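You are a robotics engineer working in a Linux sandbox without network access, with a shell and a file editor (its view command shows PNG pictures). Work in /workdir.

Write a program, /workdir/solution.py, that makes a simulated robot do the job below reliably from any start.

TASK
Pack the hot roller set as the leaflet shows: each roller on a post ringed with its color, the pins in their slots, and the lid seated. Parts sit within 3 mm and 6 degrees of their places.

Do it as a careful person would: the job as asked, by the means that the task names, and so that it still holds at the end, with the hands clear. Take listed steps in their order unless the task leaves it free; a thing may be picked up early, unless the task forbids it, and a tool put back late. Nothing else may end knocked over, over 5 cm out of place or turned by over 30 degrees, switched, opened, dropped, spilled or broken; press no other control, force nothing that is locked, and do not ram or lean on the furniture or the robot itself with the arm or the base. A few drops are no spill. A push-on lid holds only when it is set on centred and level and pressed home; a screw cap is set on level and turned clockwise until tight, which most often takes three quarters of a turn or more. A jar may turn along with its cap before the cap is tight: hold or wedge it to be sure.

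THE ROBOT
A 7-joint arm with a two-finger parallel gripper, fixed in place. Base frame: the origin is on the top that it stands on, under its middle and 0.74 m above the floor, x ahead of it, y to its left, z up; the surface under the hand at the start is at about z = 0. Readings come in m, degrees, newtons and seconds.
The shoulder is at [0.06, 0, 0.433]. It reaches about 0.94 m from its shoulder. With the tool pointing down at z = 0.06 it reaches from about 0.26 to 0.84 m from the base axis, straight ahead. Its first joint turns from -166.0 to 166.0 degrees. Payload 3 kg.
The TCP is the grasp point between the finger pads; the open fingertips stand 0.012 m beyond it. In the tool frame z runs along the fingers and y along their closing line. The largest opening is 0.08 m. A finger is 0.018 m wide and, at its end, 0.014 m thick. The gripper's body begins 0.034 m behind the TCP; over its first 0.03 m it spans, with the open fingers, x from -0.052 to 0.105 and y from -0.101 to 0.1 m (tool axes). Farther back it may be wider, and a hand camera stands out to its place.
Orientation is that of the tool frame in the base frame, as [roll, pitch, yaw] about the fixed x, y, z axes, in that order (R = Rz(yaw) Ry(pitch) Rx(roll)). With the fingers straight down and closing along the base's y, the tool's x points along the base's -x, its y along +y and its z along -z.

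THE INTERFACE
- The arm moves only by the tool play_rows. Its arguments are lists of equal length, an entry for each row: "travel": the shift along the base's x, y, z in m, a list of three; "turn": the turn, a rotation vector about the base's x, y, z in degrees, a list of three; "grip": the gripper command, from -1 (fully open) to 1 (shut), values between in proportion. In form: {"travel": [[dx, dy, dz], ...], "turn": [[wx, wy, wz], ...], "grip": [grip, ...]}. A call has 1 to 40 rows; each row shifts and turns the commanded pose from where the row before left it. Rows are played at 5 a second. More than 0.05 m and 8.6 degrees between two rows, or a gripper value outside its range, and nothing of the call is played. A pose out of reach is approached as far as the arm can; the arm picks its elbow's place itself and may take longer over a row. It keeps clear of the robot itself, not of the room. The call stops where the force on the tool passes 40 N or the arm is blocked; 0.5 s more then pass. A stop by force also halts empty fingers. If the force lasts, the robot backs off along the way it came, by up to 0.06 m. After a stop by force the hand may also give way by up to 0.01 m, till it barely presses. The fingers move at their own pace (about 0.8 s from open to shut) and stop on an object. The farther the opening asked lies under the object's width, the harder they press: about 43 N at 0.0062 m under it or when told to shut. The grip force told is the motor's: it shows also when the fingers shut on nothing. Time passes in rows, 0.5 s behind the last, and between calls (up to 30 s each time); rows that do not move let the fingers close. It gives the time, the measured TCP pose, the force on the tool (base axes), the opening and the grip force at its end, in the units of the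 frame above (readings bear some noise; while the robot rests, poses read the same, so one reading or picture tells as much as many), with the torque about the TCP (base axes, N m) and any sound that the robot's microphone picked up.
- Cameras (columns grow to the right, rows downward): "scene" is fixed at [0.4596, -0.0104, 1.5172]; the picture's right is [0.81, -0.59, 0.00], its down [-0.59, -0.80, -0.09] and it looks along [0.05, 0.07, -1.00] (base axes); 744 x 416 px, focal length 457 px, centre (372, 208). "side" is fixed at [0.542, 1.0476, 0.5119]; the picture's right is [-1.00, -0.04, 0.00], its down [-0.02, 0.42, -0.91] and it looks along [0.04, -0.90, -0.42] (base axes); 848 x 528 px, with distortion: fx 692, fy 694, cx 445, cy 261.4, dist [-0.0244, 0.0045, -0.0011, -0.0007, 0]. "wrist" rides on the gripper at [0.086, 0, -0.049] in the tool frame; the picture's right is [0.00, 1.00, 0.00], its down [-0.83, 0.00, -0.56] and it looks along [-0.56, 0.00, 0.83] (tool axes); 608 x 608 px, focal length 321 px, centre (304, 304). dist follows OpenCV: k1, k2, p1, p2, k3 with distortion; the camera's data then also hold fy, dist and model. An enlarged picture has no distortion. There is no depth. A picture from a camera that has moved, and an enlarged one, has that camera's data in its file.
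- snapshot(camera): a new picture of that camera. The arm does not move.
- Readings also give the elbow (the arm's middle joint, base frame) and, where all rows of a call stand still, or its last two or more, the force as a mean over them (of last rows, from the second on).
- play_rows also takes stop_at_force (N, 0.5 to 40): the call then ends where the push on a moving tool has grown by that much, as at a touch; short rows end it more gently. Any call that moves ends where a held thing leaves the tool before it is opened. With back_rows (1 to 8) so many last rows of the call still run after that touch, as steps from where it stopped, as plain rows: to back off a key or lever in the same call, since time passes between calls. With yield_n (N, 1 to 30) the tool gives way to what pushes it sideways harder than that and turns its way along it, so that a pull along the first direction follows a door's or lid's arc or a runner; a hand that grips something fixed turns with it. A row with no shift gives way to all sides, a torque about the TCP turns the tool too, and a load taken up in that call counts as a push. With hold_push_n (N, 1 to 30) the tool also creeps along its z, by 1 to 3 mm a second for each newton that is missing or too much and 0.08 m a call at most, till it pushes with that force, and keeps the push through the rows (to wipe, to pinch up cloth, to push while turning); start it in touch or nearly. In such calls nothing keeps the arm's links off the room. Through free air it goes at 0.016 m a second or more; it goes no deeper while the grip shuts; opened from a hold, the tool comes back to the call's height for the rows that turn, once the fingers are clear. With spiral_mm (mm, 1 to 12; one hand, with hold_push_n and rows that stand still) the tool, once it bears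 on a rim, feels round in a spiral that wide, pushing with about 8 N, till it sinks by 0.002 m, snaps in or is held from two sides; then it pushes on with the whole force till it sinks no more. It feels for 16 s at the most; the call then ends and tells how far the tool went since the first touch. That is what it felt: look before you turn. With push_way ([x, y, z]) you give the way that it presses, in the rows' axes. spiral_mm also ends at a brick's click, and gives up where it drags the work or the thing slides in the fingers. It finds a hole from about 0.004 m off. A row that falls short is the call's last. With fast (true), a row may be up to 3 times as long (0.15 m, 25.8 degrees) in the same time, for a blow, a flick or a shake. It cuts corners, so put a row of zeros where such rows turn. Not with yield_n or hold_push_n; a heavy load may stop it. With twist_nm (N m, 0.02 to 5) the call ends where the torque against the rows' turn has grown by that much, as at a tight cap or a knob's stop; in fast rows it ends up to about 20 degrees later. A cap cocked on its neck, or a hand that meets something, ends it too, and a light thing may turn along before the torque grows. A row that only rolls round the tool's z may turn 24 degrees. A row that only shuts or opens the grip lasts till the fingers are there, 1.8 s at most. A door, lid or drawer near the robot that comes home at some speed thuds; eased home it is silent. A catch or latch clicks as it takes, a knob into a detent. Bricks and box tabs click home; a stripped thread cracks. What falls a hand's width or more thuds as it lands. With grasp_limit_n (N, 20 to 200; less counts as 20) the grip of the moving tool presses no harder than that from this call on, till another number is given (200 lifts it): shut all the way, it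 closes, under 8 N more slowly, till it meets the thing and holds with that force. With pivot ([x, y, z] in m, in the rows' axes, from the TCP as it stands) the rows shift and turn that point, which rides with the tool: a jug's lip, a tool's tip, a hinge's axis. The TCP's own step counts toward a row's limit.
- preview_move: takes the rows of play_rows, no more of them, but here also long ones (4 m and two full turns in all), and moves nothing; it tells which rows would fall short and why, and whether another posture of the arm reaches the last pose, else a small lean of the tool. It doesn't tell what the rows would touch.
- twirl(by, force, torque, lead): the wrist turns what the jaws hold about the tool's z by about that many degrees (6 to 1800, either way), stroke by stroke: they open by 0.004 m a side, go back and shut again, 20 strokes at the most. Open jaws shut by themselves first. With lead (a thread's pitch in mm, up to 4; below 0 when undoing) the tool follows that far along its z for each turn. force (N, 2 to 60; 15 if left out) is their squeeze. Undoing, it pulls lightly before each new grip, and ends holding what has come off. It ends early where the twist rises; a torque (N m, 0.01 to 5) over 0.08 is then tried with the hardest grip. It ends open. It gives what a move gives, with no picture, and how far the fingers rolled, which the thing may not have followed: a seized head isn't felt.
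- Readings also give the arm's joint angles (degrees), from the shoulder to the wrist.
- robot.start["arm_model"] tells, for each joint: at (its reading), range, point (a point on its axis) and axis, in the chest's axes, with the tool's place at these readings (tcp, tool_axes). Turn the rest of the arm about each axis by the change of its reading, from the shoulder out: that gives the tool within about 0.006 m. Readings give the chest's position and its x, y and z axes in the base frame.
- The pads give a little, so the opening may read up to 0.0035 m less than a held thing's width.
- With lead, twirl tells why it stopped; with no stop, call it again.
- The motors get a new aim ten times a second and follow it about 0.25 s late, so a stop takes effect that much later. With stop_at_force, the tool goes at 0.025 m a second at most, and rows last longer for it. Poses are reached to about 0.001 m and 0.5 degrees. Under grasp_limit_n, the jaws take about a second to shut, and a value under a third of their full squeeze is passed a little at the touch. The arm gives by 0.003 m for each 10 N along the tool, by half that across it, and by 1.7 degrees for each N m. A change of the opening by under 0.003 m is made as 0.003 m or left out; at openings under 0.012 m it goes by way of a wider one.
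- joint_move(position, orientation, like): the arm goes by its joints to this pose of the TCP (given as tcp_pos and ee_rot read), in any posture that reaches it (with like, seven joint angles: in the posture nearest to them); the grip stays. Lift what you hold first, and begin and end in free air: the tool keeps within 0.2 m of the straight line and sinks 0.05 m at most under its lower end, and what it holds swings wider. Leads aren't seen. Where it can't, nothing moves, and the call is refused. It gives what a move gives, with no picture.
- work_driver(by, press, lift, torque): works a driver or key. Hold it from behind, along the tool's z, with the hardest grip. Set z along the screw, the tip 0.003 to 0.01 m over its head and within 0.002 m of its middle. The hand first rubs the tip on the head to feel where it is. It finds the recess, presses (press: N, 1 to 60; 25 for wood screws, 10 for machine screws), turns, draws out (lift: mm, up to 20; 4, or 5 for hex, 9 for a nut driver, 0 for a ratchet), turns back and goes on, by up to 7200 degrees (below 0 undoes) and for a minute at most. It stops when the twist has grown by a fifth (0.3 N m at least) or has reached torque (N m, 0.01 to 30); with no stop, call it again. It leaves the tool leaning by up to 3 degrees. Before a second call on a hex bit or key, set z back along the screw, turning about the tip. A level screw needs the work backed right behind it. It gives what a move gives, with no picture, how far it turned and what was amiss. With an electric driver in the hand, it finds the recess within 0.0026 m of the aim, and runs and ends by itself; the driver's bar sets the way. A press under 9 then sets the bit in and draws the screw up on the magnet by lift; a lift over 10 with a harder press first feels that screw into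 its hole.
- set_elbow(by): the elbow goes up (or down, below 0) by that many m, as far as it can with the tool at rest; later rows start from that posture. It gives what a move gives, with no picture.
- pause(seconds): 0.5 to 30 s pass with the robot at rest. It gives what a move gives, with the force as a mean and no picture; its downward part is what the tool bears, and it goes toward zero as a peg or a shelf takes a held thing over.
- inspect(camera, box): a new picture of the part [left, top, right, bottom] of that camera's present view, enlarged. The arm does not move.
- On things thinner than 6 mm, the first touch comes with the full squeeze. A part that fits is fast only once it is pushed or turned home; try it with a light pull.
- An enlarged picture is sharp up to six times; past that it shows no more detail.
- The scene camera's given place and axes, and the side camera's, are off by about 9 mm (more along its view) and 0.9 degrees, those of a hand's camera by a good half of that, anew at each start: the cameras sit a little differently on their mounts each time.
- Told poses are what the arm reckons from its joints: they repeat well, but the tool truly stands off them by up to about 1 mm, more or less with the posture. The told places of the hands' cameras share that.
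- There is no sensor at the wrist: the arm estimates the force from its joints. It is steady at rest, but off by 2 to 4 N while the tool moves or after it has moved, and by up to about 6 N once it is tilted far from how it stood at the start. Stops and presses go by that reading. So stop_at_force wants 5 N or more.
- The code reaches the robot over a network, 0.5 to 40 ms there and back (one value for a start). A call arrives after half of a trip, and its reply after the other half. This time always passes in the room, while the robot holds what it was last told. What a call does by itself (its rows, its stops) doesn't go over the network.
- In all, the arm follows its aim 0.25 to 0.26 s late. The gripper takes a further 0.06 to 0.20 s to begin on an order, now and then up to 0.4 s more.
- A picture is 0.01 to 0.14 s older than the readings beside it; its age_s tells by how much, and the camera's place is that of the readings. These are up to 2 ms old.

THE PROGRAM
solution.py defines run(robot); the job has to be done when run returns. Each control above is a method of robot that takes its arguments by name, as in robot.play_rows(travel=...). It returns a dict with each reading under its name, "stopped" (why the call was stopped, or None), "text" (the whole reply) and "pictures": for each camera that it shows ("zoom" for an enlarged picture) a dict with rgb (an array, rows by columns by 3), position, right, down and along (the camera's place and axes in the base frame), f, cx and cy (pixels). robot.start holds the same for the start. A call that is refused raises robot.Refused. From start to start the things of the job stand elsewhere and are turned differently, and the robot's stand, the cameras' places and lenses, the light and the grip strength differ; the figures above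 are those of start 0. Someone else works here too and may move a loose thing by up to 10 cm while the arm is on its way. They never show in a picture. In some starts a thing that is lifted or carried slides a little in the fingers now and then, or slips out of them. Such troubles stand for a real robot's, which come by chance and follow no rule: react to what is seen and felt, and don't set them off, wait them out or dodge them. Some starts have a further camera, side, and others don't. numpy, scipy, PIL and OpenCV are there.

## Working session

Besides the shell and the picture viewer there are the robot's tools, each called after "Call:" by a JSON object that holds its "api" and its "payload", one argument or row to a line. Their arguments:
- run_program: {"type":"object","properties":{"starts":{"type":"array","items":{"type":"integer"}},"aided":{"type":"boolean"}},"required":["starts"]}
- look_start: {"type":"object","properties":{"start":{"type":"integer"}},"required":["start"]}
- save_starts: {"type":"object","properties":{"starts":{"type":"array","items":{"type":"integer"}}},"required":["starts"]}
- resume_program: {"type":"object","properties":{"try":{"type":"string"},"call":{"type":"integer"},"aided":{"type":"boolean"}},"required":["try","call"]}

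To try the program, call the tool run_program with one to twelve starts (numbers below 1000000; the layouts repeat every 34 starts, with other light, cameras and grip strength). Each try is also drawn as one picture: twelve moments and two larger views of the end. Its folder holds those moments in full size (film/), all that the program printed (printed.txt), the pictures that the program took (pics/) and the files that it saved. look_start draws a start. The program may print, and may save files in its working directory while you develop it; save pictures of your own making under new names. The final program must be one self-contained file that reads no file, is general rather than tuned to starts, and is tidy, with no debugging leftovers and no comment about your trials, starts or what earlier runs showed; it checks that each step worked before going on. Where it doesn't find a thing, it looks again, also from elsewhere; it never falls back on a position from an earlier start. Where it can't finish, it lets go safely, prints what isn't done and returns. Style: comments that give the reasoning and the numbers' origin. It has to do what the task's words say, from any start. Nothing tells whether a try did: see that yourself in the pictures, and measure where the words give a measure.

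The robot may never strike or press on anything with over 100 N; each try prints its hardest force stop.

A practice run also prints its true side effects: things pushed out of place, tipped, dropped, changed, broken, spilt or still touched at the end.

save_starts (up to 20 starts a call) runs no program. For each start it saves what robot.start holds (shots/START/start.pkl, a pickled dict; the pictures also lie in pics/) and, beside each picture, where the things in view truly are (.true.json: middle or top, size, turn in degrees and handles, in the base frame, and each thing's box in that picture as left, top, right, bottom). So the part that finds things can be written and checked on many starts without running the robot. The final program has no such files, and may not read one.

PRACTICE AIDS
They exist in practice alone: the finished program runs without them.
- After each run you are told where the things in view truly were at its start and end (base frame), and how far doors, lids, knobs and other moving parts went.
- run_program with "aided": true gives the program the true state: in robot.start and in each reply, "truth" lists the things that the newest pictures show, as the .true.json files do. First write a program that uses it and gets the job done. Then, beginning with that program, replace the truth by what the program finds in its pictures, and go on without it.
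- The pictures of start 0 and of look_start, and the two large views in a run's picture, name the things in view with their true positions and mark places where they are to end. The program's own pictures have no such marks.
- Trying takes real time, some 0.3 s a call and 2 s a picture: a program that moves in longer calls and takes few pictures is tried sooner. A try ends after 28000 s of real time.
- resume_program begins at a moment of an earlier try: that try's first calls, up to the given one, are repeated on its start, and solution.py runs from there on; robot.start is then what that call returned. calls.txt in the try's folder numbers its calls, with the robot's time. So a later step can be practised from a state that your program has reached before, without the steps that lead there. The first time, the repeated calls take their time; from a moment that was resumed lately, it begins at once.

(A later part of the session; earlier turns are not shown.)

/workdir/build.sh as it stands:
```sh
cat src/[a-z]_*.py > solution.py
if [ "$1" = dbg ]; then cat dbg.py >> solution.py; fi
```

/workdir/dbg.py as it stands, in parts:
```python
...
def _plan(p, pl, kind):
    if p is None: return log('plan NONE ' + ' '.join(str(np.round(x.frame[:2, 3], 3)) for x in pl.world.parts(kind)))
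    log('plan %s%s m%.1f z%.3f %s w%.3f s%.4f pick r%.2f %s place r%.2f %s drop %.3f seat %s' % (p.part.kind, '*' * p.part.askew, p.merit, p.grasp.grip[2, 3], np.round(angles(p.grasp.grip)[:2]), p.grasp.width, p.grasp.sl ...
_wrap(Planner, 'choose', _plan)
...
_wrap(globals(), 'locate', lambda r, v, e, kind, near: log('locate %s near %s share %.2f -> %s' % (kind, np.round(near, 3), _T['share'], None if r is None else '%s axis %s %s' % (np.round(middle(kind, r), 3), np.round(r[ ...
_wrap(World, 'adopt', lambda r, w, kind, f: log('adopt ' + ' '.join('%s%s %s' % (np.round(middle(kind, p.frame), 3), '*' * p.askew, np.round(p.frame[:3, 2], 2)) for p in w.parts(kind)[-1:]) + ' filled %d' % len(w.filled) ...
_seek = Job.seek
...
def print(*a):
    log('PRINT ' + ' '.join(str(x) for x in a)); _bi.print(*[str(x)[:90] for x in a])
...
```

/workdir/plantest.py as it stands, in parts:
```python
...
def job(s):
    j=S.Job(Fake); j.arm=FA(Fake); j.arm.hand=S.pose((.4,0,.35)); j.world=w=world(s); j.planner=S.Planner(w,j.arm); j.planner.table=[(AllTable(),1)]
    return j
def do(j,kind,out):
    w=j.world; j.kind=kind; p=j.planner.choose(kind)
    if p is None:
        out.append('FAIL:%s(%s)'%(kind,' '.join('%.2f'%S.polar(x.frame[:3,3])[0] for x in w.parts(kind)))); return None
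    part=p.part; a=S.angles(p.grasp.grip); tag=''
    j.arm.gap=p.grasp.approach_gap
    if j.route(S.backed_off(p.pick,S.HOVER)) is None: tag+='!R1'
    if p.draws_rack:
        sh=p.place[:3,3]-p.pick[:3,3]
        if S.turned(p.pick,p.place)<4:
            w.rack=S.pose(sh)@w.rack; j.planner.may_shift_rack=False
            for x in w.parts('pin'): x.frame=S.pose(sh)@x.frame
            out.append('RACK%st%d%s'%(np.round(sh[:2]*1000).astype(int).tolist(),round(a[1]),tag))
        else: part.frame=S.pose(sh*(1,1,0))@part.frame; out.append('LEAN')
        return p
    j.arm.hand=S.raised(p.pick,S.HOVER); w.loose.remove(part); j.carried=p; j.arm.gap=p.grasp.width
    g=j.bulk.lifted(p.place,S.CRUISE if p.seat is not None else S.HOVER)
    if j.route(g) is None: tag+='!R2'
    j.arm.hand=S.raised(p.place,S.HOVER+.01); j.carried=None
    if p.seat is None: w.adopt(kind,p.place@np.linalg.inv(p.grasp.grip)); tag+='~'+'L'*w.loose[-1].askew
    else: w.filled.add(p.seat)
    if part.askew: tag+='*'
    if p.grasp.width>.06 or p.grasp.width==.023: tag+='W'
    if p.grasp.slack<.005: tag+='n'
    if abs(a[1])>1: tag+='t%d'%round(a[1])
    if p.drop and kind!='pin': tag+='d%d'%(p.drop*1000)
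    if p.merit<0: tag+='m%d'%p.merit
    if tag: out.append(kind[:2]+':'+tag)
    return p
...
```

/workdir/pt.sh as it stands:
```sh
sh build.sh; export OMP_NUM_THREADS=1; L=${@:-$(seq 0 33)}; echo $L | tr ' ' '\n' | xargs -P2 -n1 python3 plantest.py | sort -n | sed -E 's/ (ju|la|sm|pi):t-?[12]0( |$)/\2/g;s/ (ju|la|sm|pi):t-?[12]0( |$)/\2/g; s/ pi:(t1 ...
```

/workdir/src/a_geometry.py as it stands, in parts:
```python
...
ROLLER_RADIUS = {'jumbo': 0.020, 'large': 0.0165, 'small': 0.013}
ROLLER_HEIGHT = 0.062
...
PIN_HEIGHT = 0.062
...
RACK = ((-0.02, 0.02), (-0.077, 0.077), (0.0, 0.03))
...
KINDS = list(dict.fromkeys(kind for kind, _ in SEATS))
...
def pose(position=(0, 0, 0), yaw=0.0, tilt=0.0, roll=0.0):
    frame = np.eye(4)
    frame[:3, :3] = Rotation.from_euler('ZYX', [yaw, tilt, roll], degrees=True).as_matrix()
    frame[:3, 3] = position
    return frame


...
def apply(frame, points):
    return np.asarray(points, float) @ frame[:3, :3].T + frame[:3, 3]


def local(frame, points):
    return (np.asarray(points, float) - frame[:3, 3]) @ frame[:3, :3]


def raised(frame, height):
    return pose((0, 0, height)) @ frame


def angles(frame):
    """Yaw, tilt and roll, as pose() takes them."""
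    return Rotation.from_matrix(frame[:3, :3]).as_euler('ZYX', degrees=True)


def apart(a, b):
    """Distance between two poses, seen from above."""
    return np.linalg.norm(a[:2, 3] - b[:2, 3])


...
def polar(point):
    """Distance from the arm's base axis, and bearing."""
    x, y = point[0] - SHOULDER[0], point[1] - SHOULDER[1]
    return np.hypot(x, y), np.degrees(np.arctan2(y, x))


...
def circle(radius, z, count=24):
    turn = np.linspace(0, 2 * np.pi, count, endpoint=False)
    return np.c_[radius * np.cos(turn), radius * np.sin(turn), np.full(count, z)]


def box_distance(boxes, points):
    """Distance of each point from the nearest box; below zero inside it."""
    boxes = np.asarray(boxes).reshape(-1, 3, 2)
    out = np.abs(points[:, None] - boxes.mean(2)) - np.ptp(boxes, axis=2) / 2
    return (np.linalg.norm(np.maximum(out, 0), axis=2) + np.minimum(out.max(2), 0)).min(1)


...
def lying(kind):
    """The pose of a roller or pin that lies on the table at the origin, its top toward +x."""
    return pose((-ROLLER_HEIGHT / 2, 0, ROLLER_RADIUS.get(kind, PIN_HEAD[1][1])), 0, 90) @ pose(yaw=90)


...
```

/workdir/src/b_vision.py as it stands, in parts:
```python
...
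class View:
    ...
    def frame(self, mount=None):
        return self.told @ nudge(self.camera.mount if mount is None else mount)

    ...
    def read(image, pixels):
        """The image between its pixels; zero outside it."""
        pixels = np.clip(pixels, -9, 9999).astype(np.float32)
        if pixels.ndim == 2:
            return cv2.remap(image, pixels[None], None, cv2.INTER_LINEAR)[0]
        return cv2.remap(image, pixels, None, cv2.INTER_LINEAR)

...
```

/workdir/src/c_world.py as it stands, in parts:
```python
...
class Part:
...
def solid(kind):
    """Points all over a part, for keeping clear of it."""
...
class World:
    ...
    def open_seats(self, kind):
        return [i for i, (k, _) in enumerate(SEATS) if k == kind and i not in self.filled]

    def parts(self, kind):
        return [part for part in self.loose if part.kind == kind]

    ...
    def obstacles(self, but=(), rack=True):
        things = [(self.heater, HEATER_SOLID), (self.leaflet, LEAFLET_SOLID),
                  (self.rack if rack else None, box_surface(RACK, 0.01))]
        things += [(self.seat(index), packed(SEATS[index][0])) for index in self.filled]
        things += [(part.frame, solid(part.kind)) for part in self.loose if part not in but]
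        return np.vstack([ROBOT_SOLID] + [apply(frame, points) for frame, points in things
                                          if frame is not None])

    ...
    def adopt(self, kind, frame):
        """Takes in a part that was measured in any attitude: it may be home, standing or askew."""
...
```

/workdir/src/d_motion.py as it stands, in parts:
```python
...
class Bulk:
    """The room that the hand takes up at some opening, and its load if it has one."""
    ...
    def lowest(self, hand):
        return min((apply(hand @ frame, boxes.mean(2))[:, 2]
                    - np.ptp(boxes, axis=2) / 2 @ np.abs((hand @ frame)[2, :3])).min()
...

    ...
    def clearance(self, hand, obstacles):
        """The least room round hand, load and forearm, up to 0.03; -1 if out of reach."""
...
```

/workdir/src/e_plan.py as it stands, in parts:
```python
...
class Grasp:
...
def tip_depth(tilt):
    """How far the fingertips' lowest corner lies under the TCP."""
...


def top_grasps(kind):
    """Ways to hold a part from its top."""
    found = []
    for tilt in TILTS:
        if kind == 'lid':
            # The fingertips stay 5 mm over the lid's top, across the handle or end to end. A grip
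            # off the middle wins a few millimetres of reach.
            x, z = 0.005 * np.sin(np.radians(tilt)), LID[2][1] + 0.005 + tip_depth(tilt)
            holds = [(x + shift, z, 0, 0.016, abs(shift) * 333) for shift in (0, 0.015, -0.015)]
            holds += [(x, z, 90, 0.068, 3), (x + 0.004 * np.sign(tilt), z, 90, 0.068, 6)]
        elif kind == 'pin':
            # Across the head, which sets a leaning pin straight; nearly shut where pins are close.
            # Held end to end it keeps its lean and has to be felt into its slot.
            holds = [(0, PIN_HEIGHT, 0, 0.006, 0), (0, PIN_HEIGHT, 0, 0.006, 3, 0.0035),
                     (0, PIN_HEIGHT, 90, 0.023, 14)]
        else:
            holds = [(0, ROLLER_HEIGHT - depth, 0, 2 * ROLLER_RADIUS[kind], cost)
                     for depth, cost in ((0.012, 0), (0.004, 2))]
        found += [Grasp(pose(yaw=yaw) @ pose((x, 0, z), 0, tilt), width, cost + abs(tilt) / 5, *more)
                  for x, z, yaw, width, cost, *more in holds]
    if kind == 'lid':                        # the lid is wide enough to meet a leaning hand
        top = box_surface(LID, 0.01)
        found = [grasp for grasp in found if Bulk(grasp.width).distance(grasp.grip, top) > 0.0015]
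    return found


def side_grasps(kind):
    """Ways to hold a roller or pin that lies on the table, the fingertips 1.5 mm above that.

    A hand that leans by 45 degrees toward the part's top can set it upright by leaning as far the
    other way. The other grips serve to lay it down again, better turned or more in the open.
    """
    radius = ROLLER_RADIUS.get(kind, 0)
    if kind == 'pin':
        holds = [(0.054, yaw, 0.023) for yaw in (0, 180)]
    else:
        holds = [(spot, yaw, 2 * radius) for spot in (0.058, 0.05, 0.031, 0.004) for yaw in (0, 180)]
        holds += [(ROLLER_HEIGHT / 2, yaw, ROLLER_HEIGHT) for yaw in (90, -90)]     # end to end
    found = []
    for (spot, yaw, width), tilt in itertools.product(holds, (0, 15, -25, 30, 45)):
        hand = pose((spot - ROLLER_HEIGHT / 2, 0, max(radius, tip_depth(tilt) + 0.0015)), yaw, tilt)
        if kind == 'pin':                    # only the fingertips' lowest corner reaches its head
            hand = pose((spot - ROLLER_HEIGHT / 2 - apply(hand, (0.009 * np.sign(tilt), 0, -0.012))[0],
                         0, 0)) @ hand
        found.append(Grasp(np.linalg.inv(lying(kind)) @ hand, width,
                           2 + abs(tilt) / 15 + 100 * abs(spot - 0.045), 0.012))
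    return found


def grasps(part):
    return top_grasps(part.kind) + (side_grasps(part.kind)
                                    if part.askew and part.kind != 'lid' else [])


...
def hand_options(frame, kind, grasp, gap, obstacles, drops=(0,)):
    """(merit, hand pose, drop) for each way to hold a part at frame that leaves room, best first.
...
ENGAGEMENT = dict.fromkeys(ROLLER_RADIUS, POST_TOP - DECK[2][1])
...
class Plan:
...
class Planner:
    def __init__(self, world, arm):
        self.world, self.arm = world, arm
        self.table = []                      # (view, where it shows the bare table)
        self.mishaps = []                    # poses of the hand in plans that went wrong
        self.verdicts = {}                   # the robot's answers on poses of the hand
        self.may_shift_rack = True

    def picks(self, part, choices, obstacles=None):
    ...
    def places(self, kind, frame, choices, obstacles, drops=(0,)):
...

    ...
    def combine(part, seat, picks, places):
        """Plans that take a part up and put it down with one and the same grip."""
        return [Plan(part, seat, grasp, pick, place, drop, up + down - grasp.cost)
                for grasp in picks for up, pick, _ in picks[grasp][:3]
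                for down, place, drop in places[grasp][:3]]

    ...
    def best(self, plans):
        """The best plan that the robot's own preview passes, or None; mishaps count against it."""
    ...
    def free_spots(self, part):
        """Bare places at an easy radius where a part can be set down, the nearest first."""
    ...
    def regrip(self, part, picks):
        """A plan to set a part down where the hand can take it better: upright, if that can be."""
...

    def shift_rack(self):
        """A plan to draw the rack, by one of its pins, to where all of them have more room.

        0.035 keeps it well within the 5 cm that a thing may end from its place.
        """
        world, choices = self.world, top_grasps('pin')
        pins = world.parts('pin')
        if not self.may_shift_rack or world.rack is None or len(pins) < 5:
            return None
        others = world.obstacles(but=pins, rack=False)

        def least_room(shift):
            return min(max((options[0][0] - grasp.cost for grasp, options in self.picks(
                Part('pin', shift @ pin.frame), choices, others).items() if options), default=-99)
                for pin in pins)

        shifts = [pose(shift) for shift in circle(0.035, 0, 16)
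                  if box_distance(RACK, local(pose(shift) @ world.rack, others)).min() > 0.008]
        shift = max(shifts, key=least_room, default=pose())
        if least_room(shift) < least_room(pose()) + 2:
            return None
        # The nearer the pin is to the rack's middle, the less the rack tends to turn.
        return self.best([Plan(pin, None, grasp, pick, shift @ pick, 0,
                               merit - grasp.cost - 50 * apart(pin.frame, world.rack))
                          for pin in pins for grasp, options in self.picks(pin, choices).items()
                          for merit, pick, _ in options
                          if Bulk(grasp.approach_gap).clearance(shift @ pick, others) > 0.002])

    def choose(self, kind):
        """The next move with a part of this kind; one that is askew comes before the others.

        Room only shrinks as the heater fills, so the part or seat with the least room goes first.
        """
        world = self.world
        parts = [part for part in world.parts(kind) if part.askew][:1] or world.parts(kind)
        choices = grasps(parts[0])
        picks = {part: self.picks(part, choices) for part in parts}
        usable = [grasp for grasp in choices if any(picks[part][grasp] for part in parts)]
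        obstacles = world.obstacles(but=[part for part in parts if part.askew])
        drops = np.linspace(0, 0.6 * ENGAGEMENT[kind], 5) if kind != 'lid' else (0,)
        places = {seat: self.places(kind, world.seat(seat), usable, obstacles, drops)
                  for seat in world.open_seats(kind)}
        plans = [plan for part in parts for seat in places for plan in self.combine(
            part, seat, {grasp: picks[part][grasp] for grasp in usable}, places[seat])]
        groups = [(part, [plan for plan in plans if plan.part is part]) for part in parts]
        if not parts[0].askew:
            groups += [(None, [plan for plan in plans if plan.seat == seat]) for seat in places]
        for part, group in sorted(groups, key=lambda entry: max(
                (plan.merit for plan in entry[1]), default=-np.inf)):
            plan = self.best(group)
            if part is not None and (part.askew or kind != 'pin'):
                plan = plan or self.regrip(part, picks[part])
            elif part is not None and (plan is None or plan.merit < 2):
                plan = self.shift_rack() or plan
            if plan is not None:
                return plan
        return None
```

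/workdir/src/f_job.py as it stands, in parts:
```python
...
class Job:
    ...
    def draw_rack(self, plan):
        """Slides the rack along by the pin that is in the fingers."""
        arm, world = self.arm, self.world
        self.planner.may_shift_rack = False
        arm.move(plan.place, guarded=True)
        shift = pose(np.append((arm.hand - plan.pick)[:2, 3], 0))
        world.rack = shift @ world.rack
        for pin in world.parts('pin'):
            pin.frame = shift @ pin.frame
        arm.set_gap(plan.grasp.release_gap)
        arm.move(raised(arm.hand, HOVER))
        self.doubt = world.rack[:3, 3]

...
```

```bash
cd /workdir && python3 - <<'E'
p='/workdir/src/e_plan.py'; s=open(p).read()
a=s.index("    def shift_rack"); b=s.index("    def choose")
s=s[:a]+'''    def pin_room(self, pin, shift):
        """The merit of the best grip on a pin, by itself, if the rack were shifted so."""
        picks = self.picks(Part('pin', pose(shift) @ pin.frame), top_grasps('pin'),
                           self.world.obstacles(but=self.world.parts('pin'), rack=False))
        return max((options[0][0] - grasp.cost for grasp, options in picks.items() if options),
                   default=-99)

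    def draw(self, pins, shift):
        """A plan to slide the rack by one of these pins; held near its middle, it turns least."""
        others = self.world.obstacles(but=self.world.parts('pin'), rack=False)
        return self.best([
            Plan(pin, None, grasp, pick, pose(shift) @ pick, 0,
                 merit - grasp.cost - 50 * apart(pin.frame, self.world.rack))
            for pin in pins for grasp, options in self.picks(pin, top_grasps('pin')).items()
            for merit, pick, _ in options
            if Bulk(grasp.approach_gap).clearance(pose(shift) @ pick, others) > 0.002])

    def draw_out(self):
        """A plan to slide a rack that stands hard by the arm's foot to where there is more room."""
        world = self.world
        pins = world.parts('pin')
        if world.rack is None or len(pins) < 5 or np.linalg.norm(self.drawn) > 0.01:
            return None
        others = world.obstacles(but=pins, rack=False)

        def gain(shift):                     # the room of the end pins, less a price for the way
            ends = sorted(pins, key=lambda pin: local(world.rack, pin.frame[:3, 3])[1])[::4]
            return min([4] + [self.pin_room(pin, shift) for pin in ends]) - 80 * np.hypot(*shift[:2])

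        if gain(np.zeros(3)) >= 0:
            return None
        shifts = [shift for length in (0.03, 0.07) for shift in circle(length, 0, 12)
                  if min(box_distance(RACK, local(pose(shift * share) @ world.rack, others)).min()
                         for share in (0.5, 1)) > 0.008]
        shifts = sorted([np.zeros(3)] + shifts, key=gain, reverse=True)
        plans = (self.draw(pins, shift) for shift in itertools.takewhile(np.any, shifts))
        return next(filter(None, plans), None)

'''+s[b:]
s=s.replace("""        self.may_shift_rack = True
""","""        self.drawn = np.zeros(3)             # how far the rack is from where it stood
""")
s=s.replace("""        choices = grasps(parts[0])
""","""        choices = grasps(parts[0])
        if kind == 'pin' and not parts[0].askew and np.linalg.norm(self.drawn) > 0.035:
            # The rack has to end within 5 cm of its place, so one pin stays to draw it back by.
            last = max(parts, key=lambda pin: self.pin_room(pin, -0.8 * self.drawn))
            parts.remove(last)
            if not parts:
                return self.draw([last], -0.8 * self.drawn)
""")
s=s.replace("plan = self.shift_rack() or plan","plan = self.draw_out() or plan")
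s=s.replace("""(0, PIN_HEIGHT, 0, 0.006, 3, 0.0035),
                     (0, PIN_HEIGHT, 90, 0.023, 14)]""","""(0, PIN_HEIGHT, 0, 0.006, 3, 0.0035),
                     (0, PIN_HEIGHT + 0.003, 0, 0.006, 4), (0, PIN_HEIGHT, 90, 0.023, 14)]""")
open(p,'w').write(s)
p='/workdir/src/f_job.py'; s=open(p).read()
s=s.replace("        self.planner.may_shift_rack = False\n","")
s=s.replace("        world.rack = shift @ world.rack\n","        self.planner.drawn += shift[:3, 3]\n        world.rack = shift @ world.rack\n")
open(p,'w').write(s)
E
sed -i 's/j.planner.may_shift_rack=False/j.planner.drawn+=sh/' plantest.py; sh pt.sh 2 20 19 11 24 26 12 31 23 28
```

```text
2 sm:t30 pi:t50m-8 pi:Wt30m-9 pi:t40m-10 pi:Wt20m-5 pi:t30m-4 li:t10 25s
11 RACK[0, -30]t20 pi:t30 pi:t10m-1 pi:t30m-4 pi:t20m-6 pi:t20m0 27s
12 RACK[-26, -15]t10 pi:t10m0 pi:t20m-3 pi:t20m0 li:t10 28s
19 la:t40 pi:t40 pi:t30m-6 pi:t30m-7 pi:t20m-4 26s
20 la:t10 pi:Wt30m-6 pi:Wt20m-5 pi:Wt20m-5 pi:t20m-2 25s
23 la:t30 pi:t30 pi:t10m0 21s
24 pi:t40 pi:t20m-4 pi:t40m-7 pi:t30m-9 pi:t30m-4 27s
26 ju:t30 ju:t30 la:t20 RACK[-26, 15]t20 pi:nt40m-1 pi:t20m-3 pi:t30m-4 pi:t40m-10 pi:t40m-7 li:t10 21s
28 la:t50m-2 pi:t20m-2 pi:t10m-3 28s
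31 RACK[15, 26]t0 pi:t30 pi:W 29s
```

```bash
cd /workdir && cat > t9.py <<'E'
import sys,numpy as np,time
from plantest import *
rng=np.random.default_rng(int(sys.argv[1]))
for it in range(int(sys.argv[2])):
    s=int(rng.integers(34)); j=job(s); w=j.world; kind=S.KINDS[rng.integers(4)]
    for k in S.KINDS[:S.KINDS.index(kind)]:
        w.filled|=set(w.open_seats(k)); [w.loose.remove(x) for x in w.parts(k)]
    n=rng.integers(len(w.parts(kind)))
    for i in rng.permutation(w.open_seats(kind))[:n]: w.filled.add(int(i)); w.loose.remove(w.parts(kind)[0])
    old=w.parts(kind)[0]; w.loose.remove(old); mode=rng.choice(['open','open','side','upside'] if kind!='pin' else ['open','side'])
    ob=w.obstacles(); ob=ob[ob[:,2]<.07]
    for _ in range(999):
        if mode=='side':
            side=rng.choice([-1,1]); F=w.heater@S.pose((rng.uniform(-.13,.13),side*(.0825+S.ROLLER_RADIUS.get(kind,.02)),0),rng.choice([0,180]))@S.lying(kind)
        else:
            t=rng.uniform(); c=old.frame[:3,3]*t+(1-t)*w.heater[:3,3]+rng.normal(0,.06,3); c[2]=0
            F=S.pose(c,rng.uniform(0,360))@(S.lying(kind) if mode=='open' else S.pose((0,0,.062),roll=180))
        P=S.apply(F,S.solid(kind))
        if S.cdist(P,ob).min()>.002 and (np.abs(S.local(w.heater,P)[:,:2])>(.155,.08)).any(1).all() and .2<S.polar(F[:3,3])[0]<.8: break
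    w.adopt(kind,F); out=[]; t0=time.time(); n=len(w.filled)
    for _ in range(4):
        p=do(j,kind,out)
        if p is None or len(w.filled)>n or not any(x.askew for x in w.loose): break
        
    ok=p is not None and not any(x.askew for x in w.loose)
    print('ok  ' if ok else 'FAIL',s,kind,mode,'r%.2f top%.0f'%(S.polar(F[:3,3])[0],(np.degrees(np.arctan2(F[1,2],F[0,2]))-S.polar(F[:3,3])[1]+180)%360-180),' '.join(out),'%.0fs'%(time.time()-t0),flush=True)
E
export OMP_NUM_THREADS=1; (python3 t9.py 1 24 > /tmp/a.txt 2>&1 &  python3 t9.py 2 24 > /tmp/b.txt 2>&1; wait); cat /tmp/a.txt /tmp/b.txt | cut -c1-150
```

```text
Traceback (most recent call last):
  File "/workdir/t9.py", line 22, in <module>
    p=do(j,kind,out)
  File "/workdir/plantest.py", line 45, in do
    if p.seat is None: w.adopt(kind,p.place@np.linalg.inv(p.grasp.grip)); tag+='~'+'L'*w.loose[-1].askew
                                                                                   ~~~^~~~~~~~~~~~~~~~~~
TypeError: can't multiply sequence by non-int of type 'numpy.bool'
FAIL 28 large open r0.24 top-89 FAIL:large(0.38 0.50 0.24) 0s
FAIL 3 large side r0.28 top-135 FAIL:large(0.29 0.32 0.28) 1s
Traceback (most recent call last):
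  File "/workdir/t9.py", line 22, in <module>
    p=do(j,kind,out)
  File "/workdir/plantest.py", line 45, in do
    if p.seat is None: w.adopt(kind,p.place@np.linalg.inv(p.grasp.grip)); tag+='~'+'L'*w.loose[-1].askew
                                                                                   ~~~^~~~~~~~~~~~~~~~~~
TypeError: can't multiply sequence by non-int of type 'numpy.bool'
```

```bash
cd /workdir && sed -i "s/'L'\*w.loose\[-1\].askew/'L'*int(w.loose[-1].askew)/" plantest.py && sed -i "s/'\*' \* p.part.askew/'*' * int(p.part.askew)/; s/'\*' \* p.askew/'*' * int(p.askew)/" dbg.py; export OMP_NUM_THREADS=1; (python3 t9.py 1 24 > /tmp/a.txt 2>&1 &  python3 t9.py 2 24 > /tmp/b.txt 2>&1; wait); cat /tmp/a.txt /tmp/b.txt | cut -c1-150
```

```text
ok   16 small open r0.63 top-175 sm:~L*W sm:~L*W sm:*t65d13m0 2s
ok   4 large open r0.24 top-6 la:~L*W la:*t-45d6m0 2s
ok   15 small open r0.25 top38 sm:!R2*t-60 1s
FAIL 18 pin open r0.50 top119 FAIL:pin(0.53 0.53 0.54 0.55 0.50) 0s
ok   17 jumbo side r0.47 top-79 ju:~L*W ju:*t-60d13 3s
ok   12 jumbo open r0.67 top-97 ju:~L*W ju:*t65d20m0 2s
FAIL 11 pin open r0.23 top-33 FAIL:pin(0.23) 0s
ok   13 jumbo upside r0.53 top-34 ju:~L*t-65 ju:*t65 4s
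ok   16 large open r0.71 top-70 la:*t65d20m-3 1s
ok   18 jumbo side r0.29 top119 ju:~L*W ju:*t-45d6m0 1s
ok   27 jumbo side r0.48 top143 ju:~L*W ju:*t65 3s
/workdir/t9.py:22: UserWarning: Gimbal lock detected. Setting third angle to zero since it is not possible to uniquely determine all angles.
  p=do(j,kind,out)
ok   4 jumbo open r0.24 top-172 ju:~L*t75 ju:~L*t90 ju:*t65 5s
ok   15 jumbo open r0.34 top129 ju:~L*t-90 ju:*t65d20m-1 2s
ok   1 large open r0.50 top176 la:~L*W la:*t-45d6m0 3s
ok   33 jumbo upside r0.34 top143 ju:~L*t-65 ju:~L*t90 ju:*t65 5s
FAIL 3 large side r0.24 top58 FAIL:large(0.24) 1s
ok   15 jumbo upside r0.37 top84 ju:~L*t45 ju:*t65d20m-1 2s
ok   32 large upside r0.51 top-39 la:~L*t-65 la:*t-60 2s
ok   28 jumbo upside r0.40 top-147 ju:~L*t-65 ju:*t65d27m-7 2s
ok   13 jumbo upside r0.34 top146 ju:~L*t45 ju:*t-60 3s
FAIL 19 pin open r0.50 top114 FAIL:pin(0.56 0.57 0.58 0.59 0.50) 0s
ok   24 large open r0.54 top163 la:~L*t-90 la:!R2*t65d20m-11 2s
ok   4 small open r0.62 top146 sm:~L*W sm:~L*W sm:*t65d20m-2 3s
FAIL 22 large side r0.30 top-113 FAIL:large(0.65 0.30) 1s
FAIL 28 large open r0.24 top-89 FAIL:large(0.38 0.50 0.24) 0s
FAIL 3 large side r0.28 top-135 FAIL:large(0.29 0.32 0.28) 1s
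ok   28 jumbo upside r0.45 top119 ju:~L*t-65 ju:*t65 5s
FAIL 30 pin open r0.48 top-100 FAIL:pin(0.54 0.55 0.56 0.58 0.48) 0s
/workdir/t9.py:22: UserWarning: Gimbal lock detected. Setting third angle to zero since it is not possible to uniquely determine all angles.
  p=do(j,kind,out)
ok   15 large side r0.49 top26 la:~L*W la:~L*t90 la:*t65d20m-2 4s
FAIL 12 pin side r0.50 top-70 FAIL:pin(0.28 0.50) 0s
ok   19 jumbo open r0.33 top-156 ju:~L*W ju:*t-60 3s
FAIL 6 jumbo side r0.43 top-78 FAIL:jumbo(0.43) 1s
ok   6 large open r0.26 top-125 la:*t-45d20m-8 1s
FAIL 2 large side r0.29 top20 FAIL:large(0.26 0.29) 1s
ok   9 jumbo open r0.76 top141 ju:~L*t90 ju:*t65 4s
ok   32 jumbo open r0.27 top-174 ju:~L*t90 ju:*t-60d20m-1 2s
ok   3 small upside r0.33 top-30 sm:~L*t-65m-5 sm:~L*W sm:*t65d27m-8 3s
ok   9 large side r0.25 top-40 la:~L*W la:!R2*t-60 5s
ok   7 large open r0.29 top-108 la:*t65 3s
ok   26 large open r0.53 top166 la:~L*t-90 la:*t65d13m-6 2s
FAIL 7 jumbo open r0.21 top144 FAIL:jumbo(0.25 0.37 0.21) 0s
ok   26 jumbo open r0.55 top-6 ju:*t65 4s
FAIL 26 pin side r0.33 top78 FAIL:pin(0.21 0.23 0.26 0.33) 0s
FAIL 27 pin side r0.54 top-65 FAIL:pin(0.54) 0s
ok   5 jumbo open r0.45 top169 ju:*t65d20m0 2s
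ok   8 large upside r0.29 top-123 la:~L*t-65 la:*t65 4s
ok   15 large side r0.33 top40 la:~L*W la:~L*t90 la:*t65 3s
FAIL 28 pin open r0.54 top120 FAIL:pin(0.54) 0s
```

```bash
cd /workdir && python3 - <<'E'
from plantest import *
j=job(18); w=j.world
F=S.pose((.45,-.3,0),120)@S.lying('pin'); w.adopt('pin',F); p=w.loose[-1]; print(p.askew,np.round(p.frame,3))
for g in S.side_grasps('pin')[:5]:
    h=p.frame@g.grip; b=S.Bulk(g.approach_gap); print(np.round(S.angles(h)),np.round(h[:3,3],4),b.lowest(h),b.clearance(h,w.obstacles([p])))
E
```

```text
True [[-0.866 -0.    -0.5    0.466]
 [-0.5   -0.     0.866 -0.327]
 [-0.     1.     0.     0.003]
 [ 0.     0.     0.     1.   ]]
[120.   0.   0.] [ 0.4385 -0.2801  0.0135] 0.0015000000000000013 0.0015000000000000013
[120.  15.   0.] [ 0.4413 -0.2849  0.0154] 0.0014999999999999979 0.0014999999999999979
[120. -25.  -0.] [ 0.437  -0.2774  0.0162] 0.0014999999999999979 0.0014999999999999979
[120.  30.   0.] [ 0.4394 -0.2816  0.0164] 0.001500000000000003 0.001500000000000003
[120.  45.   0.] [ 0.4374 -0.2782  0.0163] 0.0015000000000000013 -0.010774778634631735
```

```bash
cd /workdir && python3 - <<'E'
from plantest import *
j=job(18); w=j.world
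for k in S.KINDS[:3]:
    w.filled|=set(w.open_seats(k)); [w.loose.remove(x) for x in w.parts(k)]
w.loose.remove(w.parts('pin')[0])
F=S.pose((.45,-.3,0),120)@S.lying('pin'); w.adopt('pin',F); p=w.loose[-1]
ch=S.grasps(p); pk=j.planner.picks(p,ch); print([len(v) for v in pk.values()])
g=ch[-10]; h=p.frame@g.grip; print(S.hand_options(p.frame,'pin',g,g.approach_gap,w.obstacles([p])), S.Bulk(.035).clearance(S.raised(h,.06),w.obstacles([p])), h[2])
E
```

```text
[0, 0, 0, 0, 0, 0, 0, 0, 0, 0, 0, 0, 0, 0, 0, 0, 0, 0, 0, 0, 0, 0, 0, 0, 0, 0, 0, 0, 0, 0, 0, 0, 0, 0, 0, 0, 0, 0, 0, 0, 1, 1, 1, 1, 1, 1, 1, 1, 1, 1]
[(np.float64(0.1349939854626805), array([[-0.5       , -0.8660254 ,  0.        ,  0.4385    ],
       [ 0.8660254 , -0.5       ,  0.        , -0.28008142],
       [ 0.        ,  0.        ,  1.        ,  0.0135    ],
       [ 0.        ,  0.        ,  0.        ,  1.        ]]), 0)] 0.03 [0.     0.     1.     0.0135]
```

```bash
cd /workdir && python3 - <<'E'
from plantest import *
j=job(18); w=j.world
for k in S.KINDS[:3]:
    w.filled|=set(w.open_seats(k)); [w.loose.remove(x) for x in w.parts(k)]
w.loose.remove(w.parts('pin')[0])
F=S.pose((.45,-.3,0),120)@S.lying('pin'); w.adopt('pin',F); p=w.loose[-1]
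ch=S.side_grasps('pin'); P=j.planner; pk=P.picks(p,ch)
for seat in (9,11):
    pl=P.places('pin',w.seat(seat),ch,w.obstacles([p]),np.linspace(0,.0138,5)); print([ (round(S.angles(g.grip)[1]),[(round(o[0]),o[2]) for o in v]) for g,v in pl.items()])
sp=list(P.free_spots(p))[:3]; print([s[:3,3] for s in sp])
pl=P.places('pin',sp[0]@S.pose(yaw=S.polar(sp[0][:3,3])[1]+160)@S.lying('pin'),ch,w.obstacles([p])); print([len(v) for v in pl.values()])
print(P.choose('pin'))
E
```

```text
[(-90, []), (-75, []), (-65, []), (-60, [(1, np.float64(0.01035)), (-1, np.float64(0.0069))]), (-45, [(6, np.float64(0.0)), (5, np.float64(0.00345)), (4, np.float64(0.0))]), (90, []), (75, []), (65, [(8, np.float64(0.0))]), (60, []), (45, [])]
[(-90, []), (-75, []), (-65, []), (-60, [(0, np.float64(0.0138)), (-1, np.float64(0.01035))]), (-45, [(5, np.float64(0.0069)), (3, np.float64(0.01035)), (3, np.float64(0.00345)), (2, np.float64(0.0069)), (1, np.float64(0.00345)), (-1, np.float64(0.0))]), (90, []), (75, []), (65, [(-2, np.float64(0.0138)), (-5, np.float64(0.0138))]), (60, []), (45, [])]
[array([ 0.51033321, -0.26      ,  0.        ]), array([ 0.40794792, -0.38643531,  0.        ]), array([ 0.5454102 , -0.35267115,  0.        ])]
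[1, 1, 1, 1, 1, 1, 1, 1, 1, 1]
Plan(part=Part(kind='pin', frame=array([[-8.66025404e-01, -8.12739662e-17, -5.00000000e-01,
         4.65500000e-01],
       [-5.00000000e-01, -3.03318571e-16,  8.66025404e-01,
        -3.26846788e-01],
       [-2.22044605e-16,  1.00000000e+00,  2.22044605e-16,
         3.00000000e-03],
       [ 0.00000000e+00,  0.00000000e+00,  0.00000000e+00,
         1.00000000e+00]]), distance=0.0, seen_in=None, askew=np.True_), seat=9, grasp=Grasp(grip=array([[ 1.71505881e-17, -1.00000000e+00, -2.52996565e-16,
        -2.92638309e-18],
       [ 4.22618262e-01, -2.22044605e-16,  9.06307787e-01,
         1.31792578e-02],
       [-9.06307787e-01, -1.22464680e-16,  4.22618262e-01,
         5.09146491e-02],
       [ 0.00000000e+00,  0.00000000e+00,  0.00000000e+00,
         1.00000000e+00]]), width=0.023, cost=4.566666666666667, slack=0.012), pick=array([[ 4.53153894e-01,  8.66025404e-01, -2.11309131e-01,
         4.40042675e-01],
       [-7.84885567e-01,  5.00000000e-01,  3.65998151e-01,
        -2.82753408e-01],
       [ 4.22618262e-01, -2.54071818e-33,  9.06307787e-01,
         1.61792578e-02],
       [ 0.00000000e+00,  0.00000000e+00,  0.00000000e+00,
         1.00000000e+00]]), place=array([[ 2.77262526e-01, -7.54709580e-01,  5.94591407e-01,
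         4.21477667e-01],
       [ 3.18954051e-01,  6.56059029e-01,  6.83999170e-01,
         2.41635272e-01],
       [-9.06307787e-01, -1.22464680e-16,  4.22618262e-01,
         9.99146491e-02],
       [ 0.00000000e+00,  0.00000000e+00,  0.00000000e+00,
         1.00000000e+00]]), drop=np.float64(0.0), merit=np.float64(4.452213887841768))<sys>:0: UserWarning: Gimbal lock detected. Setting third angle to zero since it is not possible to uniquely determine all angles.
```

```bash
cd /workdir && sed -e "s/kind=S.KINDS\[rng.integers(4)\]/kind='pin'/" -e "s/^    ok=p is not/    if p is None: x=w.loose[-1]; print(x.askew, np.round(x.frame,3).tolist(), [len(v) for v in j.planner.picks(x,S.side_grasps('pin')).values()])\n    ok=p is not/" t9.py > t9b.py && python3 t9b.py 1 3 2>&1 | cut -c1-400
```

```text
True [[-0.087, 0.0, -0.996, 0.232], [-0.996, -0.0, 0.087, -0.227], [-0.0, 1.0, 0.0, 0.003], [0.0, 0.0, 0.0, 1.0]] [0, 0, 0, 0, 0, 0, 0, 0, 0, 0]
FAIL 16 pin side r0.28 top-132 FAIL:pin(0.35 0.38 0.28) 0s
/workdir/t9b.py:22: UserWarning: Gimbal lock detected. Setting third angle to zero since it is not possible to uniquely determine all angles.
  p=do(j,kind,out)
FAIL 9 pin open r0.39 top-73 pi:~L*Wt75m-2 pi:~L*Wt75m-1 pi:~L*Wt90m0 pi:~L*Wt-75m-2 1s
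True [[0.986, 0.0, 0.167, 0.556], [0.167, 0.0, -0.986, 0.392], [-0.0, 1.0, 0.0, 0.003], [0.0, 0.0, 0.0, 1.0]] [0, 0, 0, 0, 0, 0, 0, 0, 0, 0]
FAIL 0 pin open r0.63 top-119 FAIL:pin(0.71 0.70 0.70 0.70 0.63) 0s
```

```bash
cd /workdir && python3 - <<'E'
p='/workdir/src/e_plan.py'; s=open(p).read()
a=s.index("    def choose")
s=s[:a]+'''    def choose_among(self, parts):
        """Room only shrinks as the heater fills, so the part or seat with the least goes first."""
        world, kind, askew, choices = self.world, parts[0].kind, parts[0].askew, grasps(parts[0])
        picks = {part: self.picks(part, choices) for part in parts}
        usable = [grasp for grasp in choices if any(picks[part][grasp] for part in parts)]
        obstacles = world.obstacles(but=parts if askew else ())
        drops = np.linspace(0, 0.6 * ENGAGEMENT[kind], 5) if kind != 'lid' else (0,)
        places = {seat: self.places(kind, world.seat(seat), usable, obstacles, drops)
                  for seat in world.open_seats(kind)}
        plans = [plan for part in parts for seat in places
                 for plan in self.combine(part, seat, picks[part], places[seat])]
        groups = [(part, [plan for plan in plans if plan.part is part]) for part in parts]
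        groups += [(None, [plan for plan in plans if plan.seat == seat]) for seat in places]
        for part, group in sorted(groups, key=lambda entry: max(
                (plan.merit for plan in entry[1]), default=-np.inf)):
            plan = self.best(group)
            if part is not None and (askew or kind != 'pin'):
                plan = plan or self.regrip(part, picks[part])
            elif part is not None and (plan is None or plan.merit < 2):
                plan = self.draw_out() or plan
            if plan is not None:
                return plan
        return None

    def choose(self, kind):
        """The next move with a part of this kind, or None; those that are askew come first."""
        upright = [part for part in self.world.parts(kind) if not part.askew]
        if kind == 'pin' and upright and np.linalg.norm(self.drawn) > 0.035:
            # The rack has to end within 5 cm of its place, so one pin stays to draw it back by.
            last = max(upright, key=lambda pin: self.pin_room(pin, -0.8 * self.drawn))
            upright.remove(last)
            if not upright:
                return self.draw([last], -0.8 * self.drawn)
        batches = [[part] for part in self.world.parts(kind) if part.askew] + [upright]
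        return next(filter(None, (self.choose_among(batch) for batch in batches if batch)), None)


'''
s=s.replace("""                for grasp in picks for up, pick, _ in picks[grasp][:3]""","""                for grasp in places for up, pick, _ in picks[grasp][:3]""")
a=s.index("    radius = ROLLER_RADIUS.get(kind, 0)"); b=s.index("def grasps(part)")
s=s[:a]+'''    found = []
    for tilt in (0, 15, -25, 30, 45):
        low = tip_depth(tilt) + 0.0015
        if kind == 'pin':                    # only the fingertips' lowest corner reaches its head
            corner = apply(pose(tilt=tilt), (0.009 * np.sign(tilt), 0, -0.012))[0]
            holds = [(0.054 - side * corner, low, 90 - 90 * side, 0.023) for side in (-1, 1)]
        else:                                # raised by 8 mm, the pads still reach past its axis
            radius = ROLLER_RADIUS[kind]
            holds = [(spot, max(radius, low), yaw, 2 * radius)
                     for spot in (0.058, 0.05, 0.031, 0.004) for yaw in (0, 180)]
            holds += [(0.031, radius + 0.008, yaw, 2 * radius) for yaw in (0, 180)]
            holds += [(0.031, max(radius + rise, low), yaw, ROLLER_HEIGHT)      # end to end
                      for yaw in (90, -90) for rise in (0, 0.008)]
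        found += [Grasp(np.linalg.inv(lying(kind)) @ pose((spot - 0.031, 0, z), yaw, tilt), width,
                        abs(tilt) / 15 + 100 * abs(spot - 0.045) + 600 * (z - low), 0.012)
                  for spot, z, yaw, width in holds]
    return found


'''+s[b:]
s=s.replace('''"""Ways to hold a roller or pin that lies on the table, the fingertips 1.5 mm above that.''','''"""Ways to hold a roller or pin that lies on the table, the fingertips 1.5 mm or more above it.''')
open(p,'w').write(s)
E
sh build.sh dbg && python3 -c "import solution" && python3 t9.py 3 4 2>&1 | cut -c1-200
```

```text
Traceback (most recent call last):
  File "/workdir/t9.py", line 20, in <module>
    w.adopt(kind,F); out=[]; t0=time.time(); n=len(w.filled)
    ~~~~~~~^^^^^^^^
  File "/workdir/solution.py", line 1788, in g
    r = f(*a, **k); after(r, *a, **k); return r
                    ~~~~~^^^^^^^^^^^^
  File "/workdir/solution.py", line 1807, in <lambda>
    _wrap(World, 'adopt', lambda r, w, kind, f: log('adopt ' + ' '.join('%s%s %s' % (np.round(middle(kind, p.frame), 3), '*' * int(p.askew), np.round(p.frame[:3, 2], 2)) for p in w.parts(kind)[-1:]) +
                                                ~~~^^^^^^^^^^^^^^^^^^^^^^^^^^^^^^^^^^^^^^^^^^^^^^^^^^^^^^^^^^^^^^^^^^^^^^^^^^^^^^^^^^^^^^^^^^^^^^^^^^^^^^^^^^^^^^^^^^^^^^^^^^^^^^^^^^^^^^^^^^^^^^^^^^^^^
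  File "/workdir/solution.py", line 1784, in log
    _OUT.write('[%d p%d t%.0f] %s\n' % (_T['n'], _T['pic'], _T['job'].arm.reading['time_s'], s)); _OUT.flush()
    ^^^^
NameError: name '_OUT' is not defined
```

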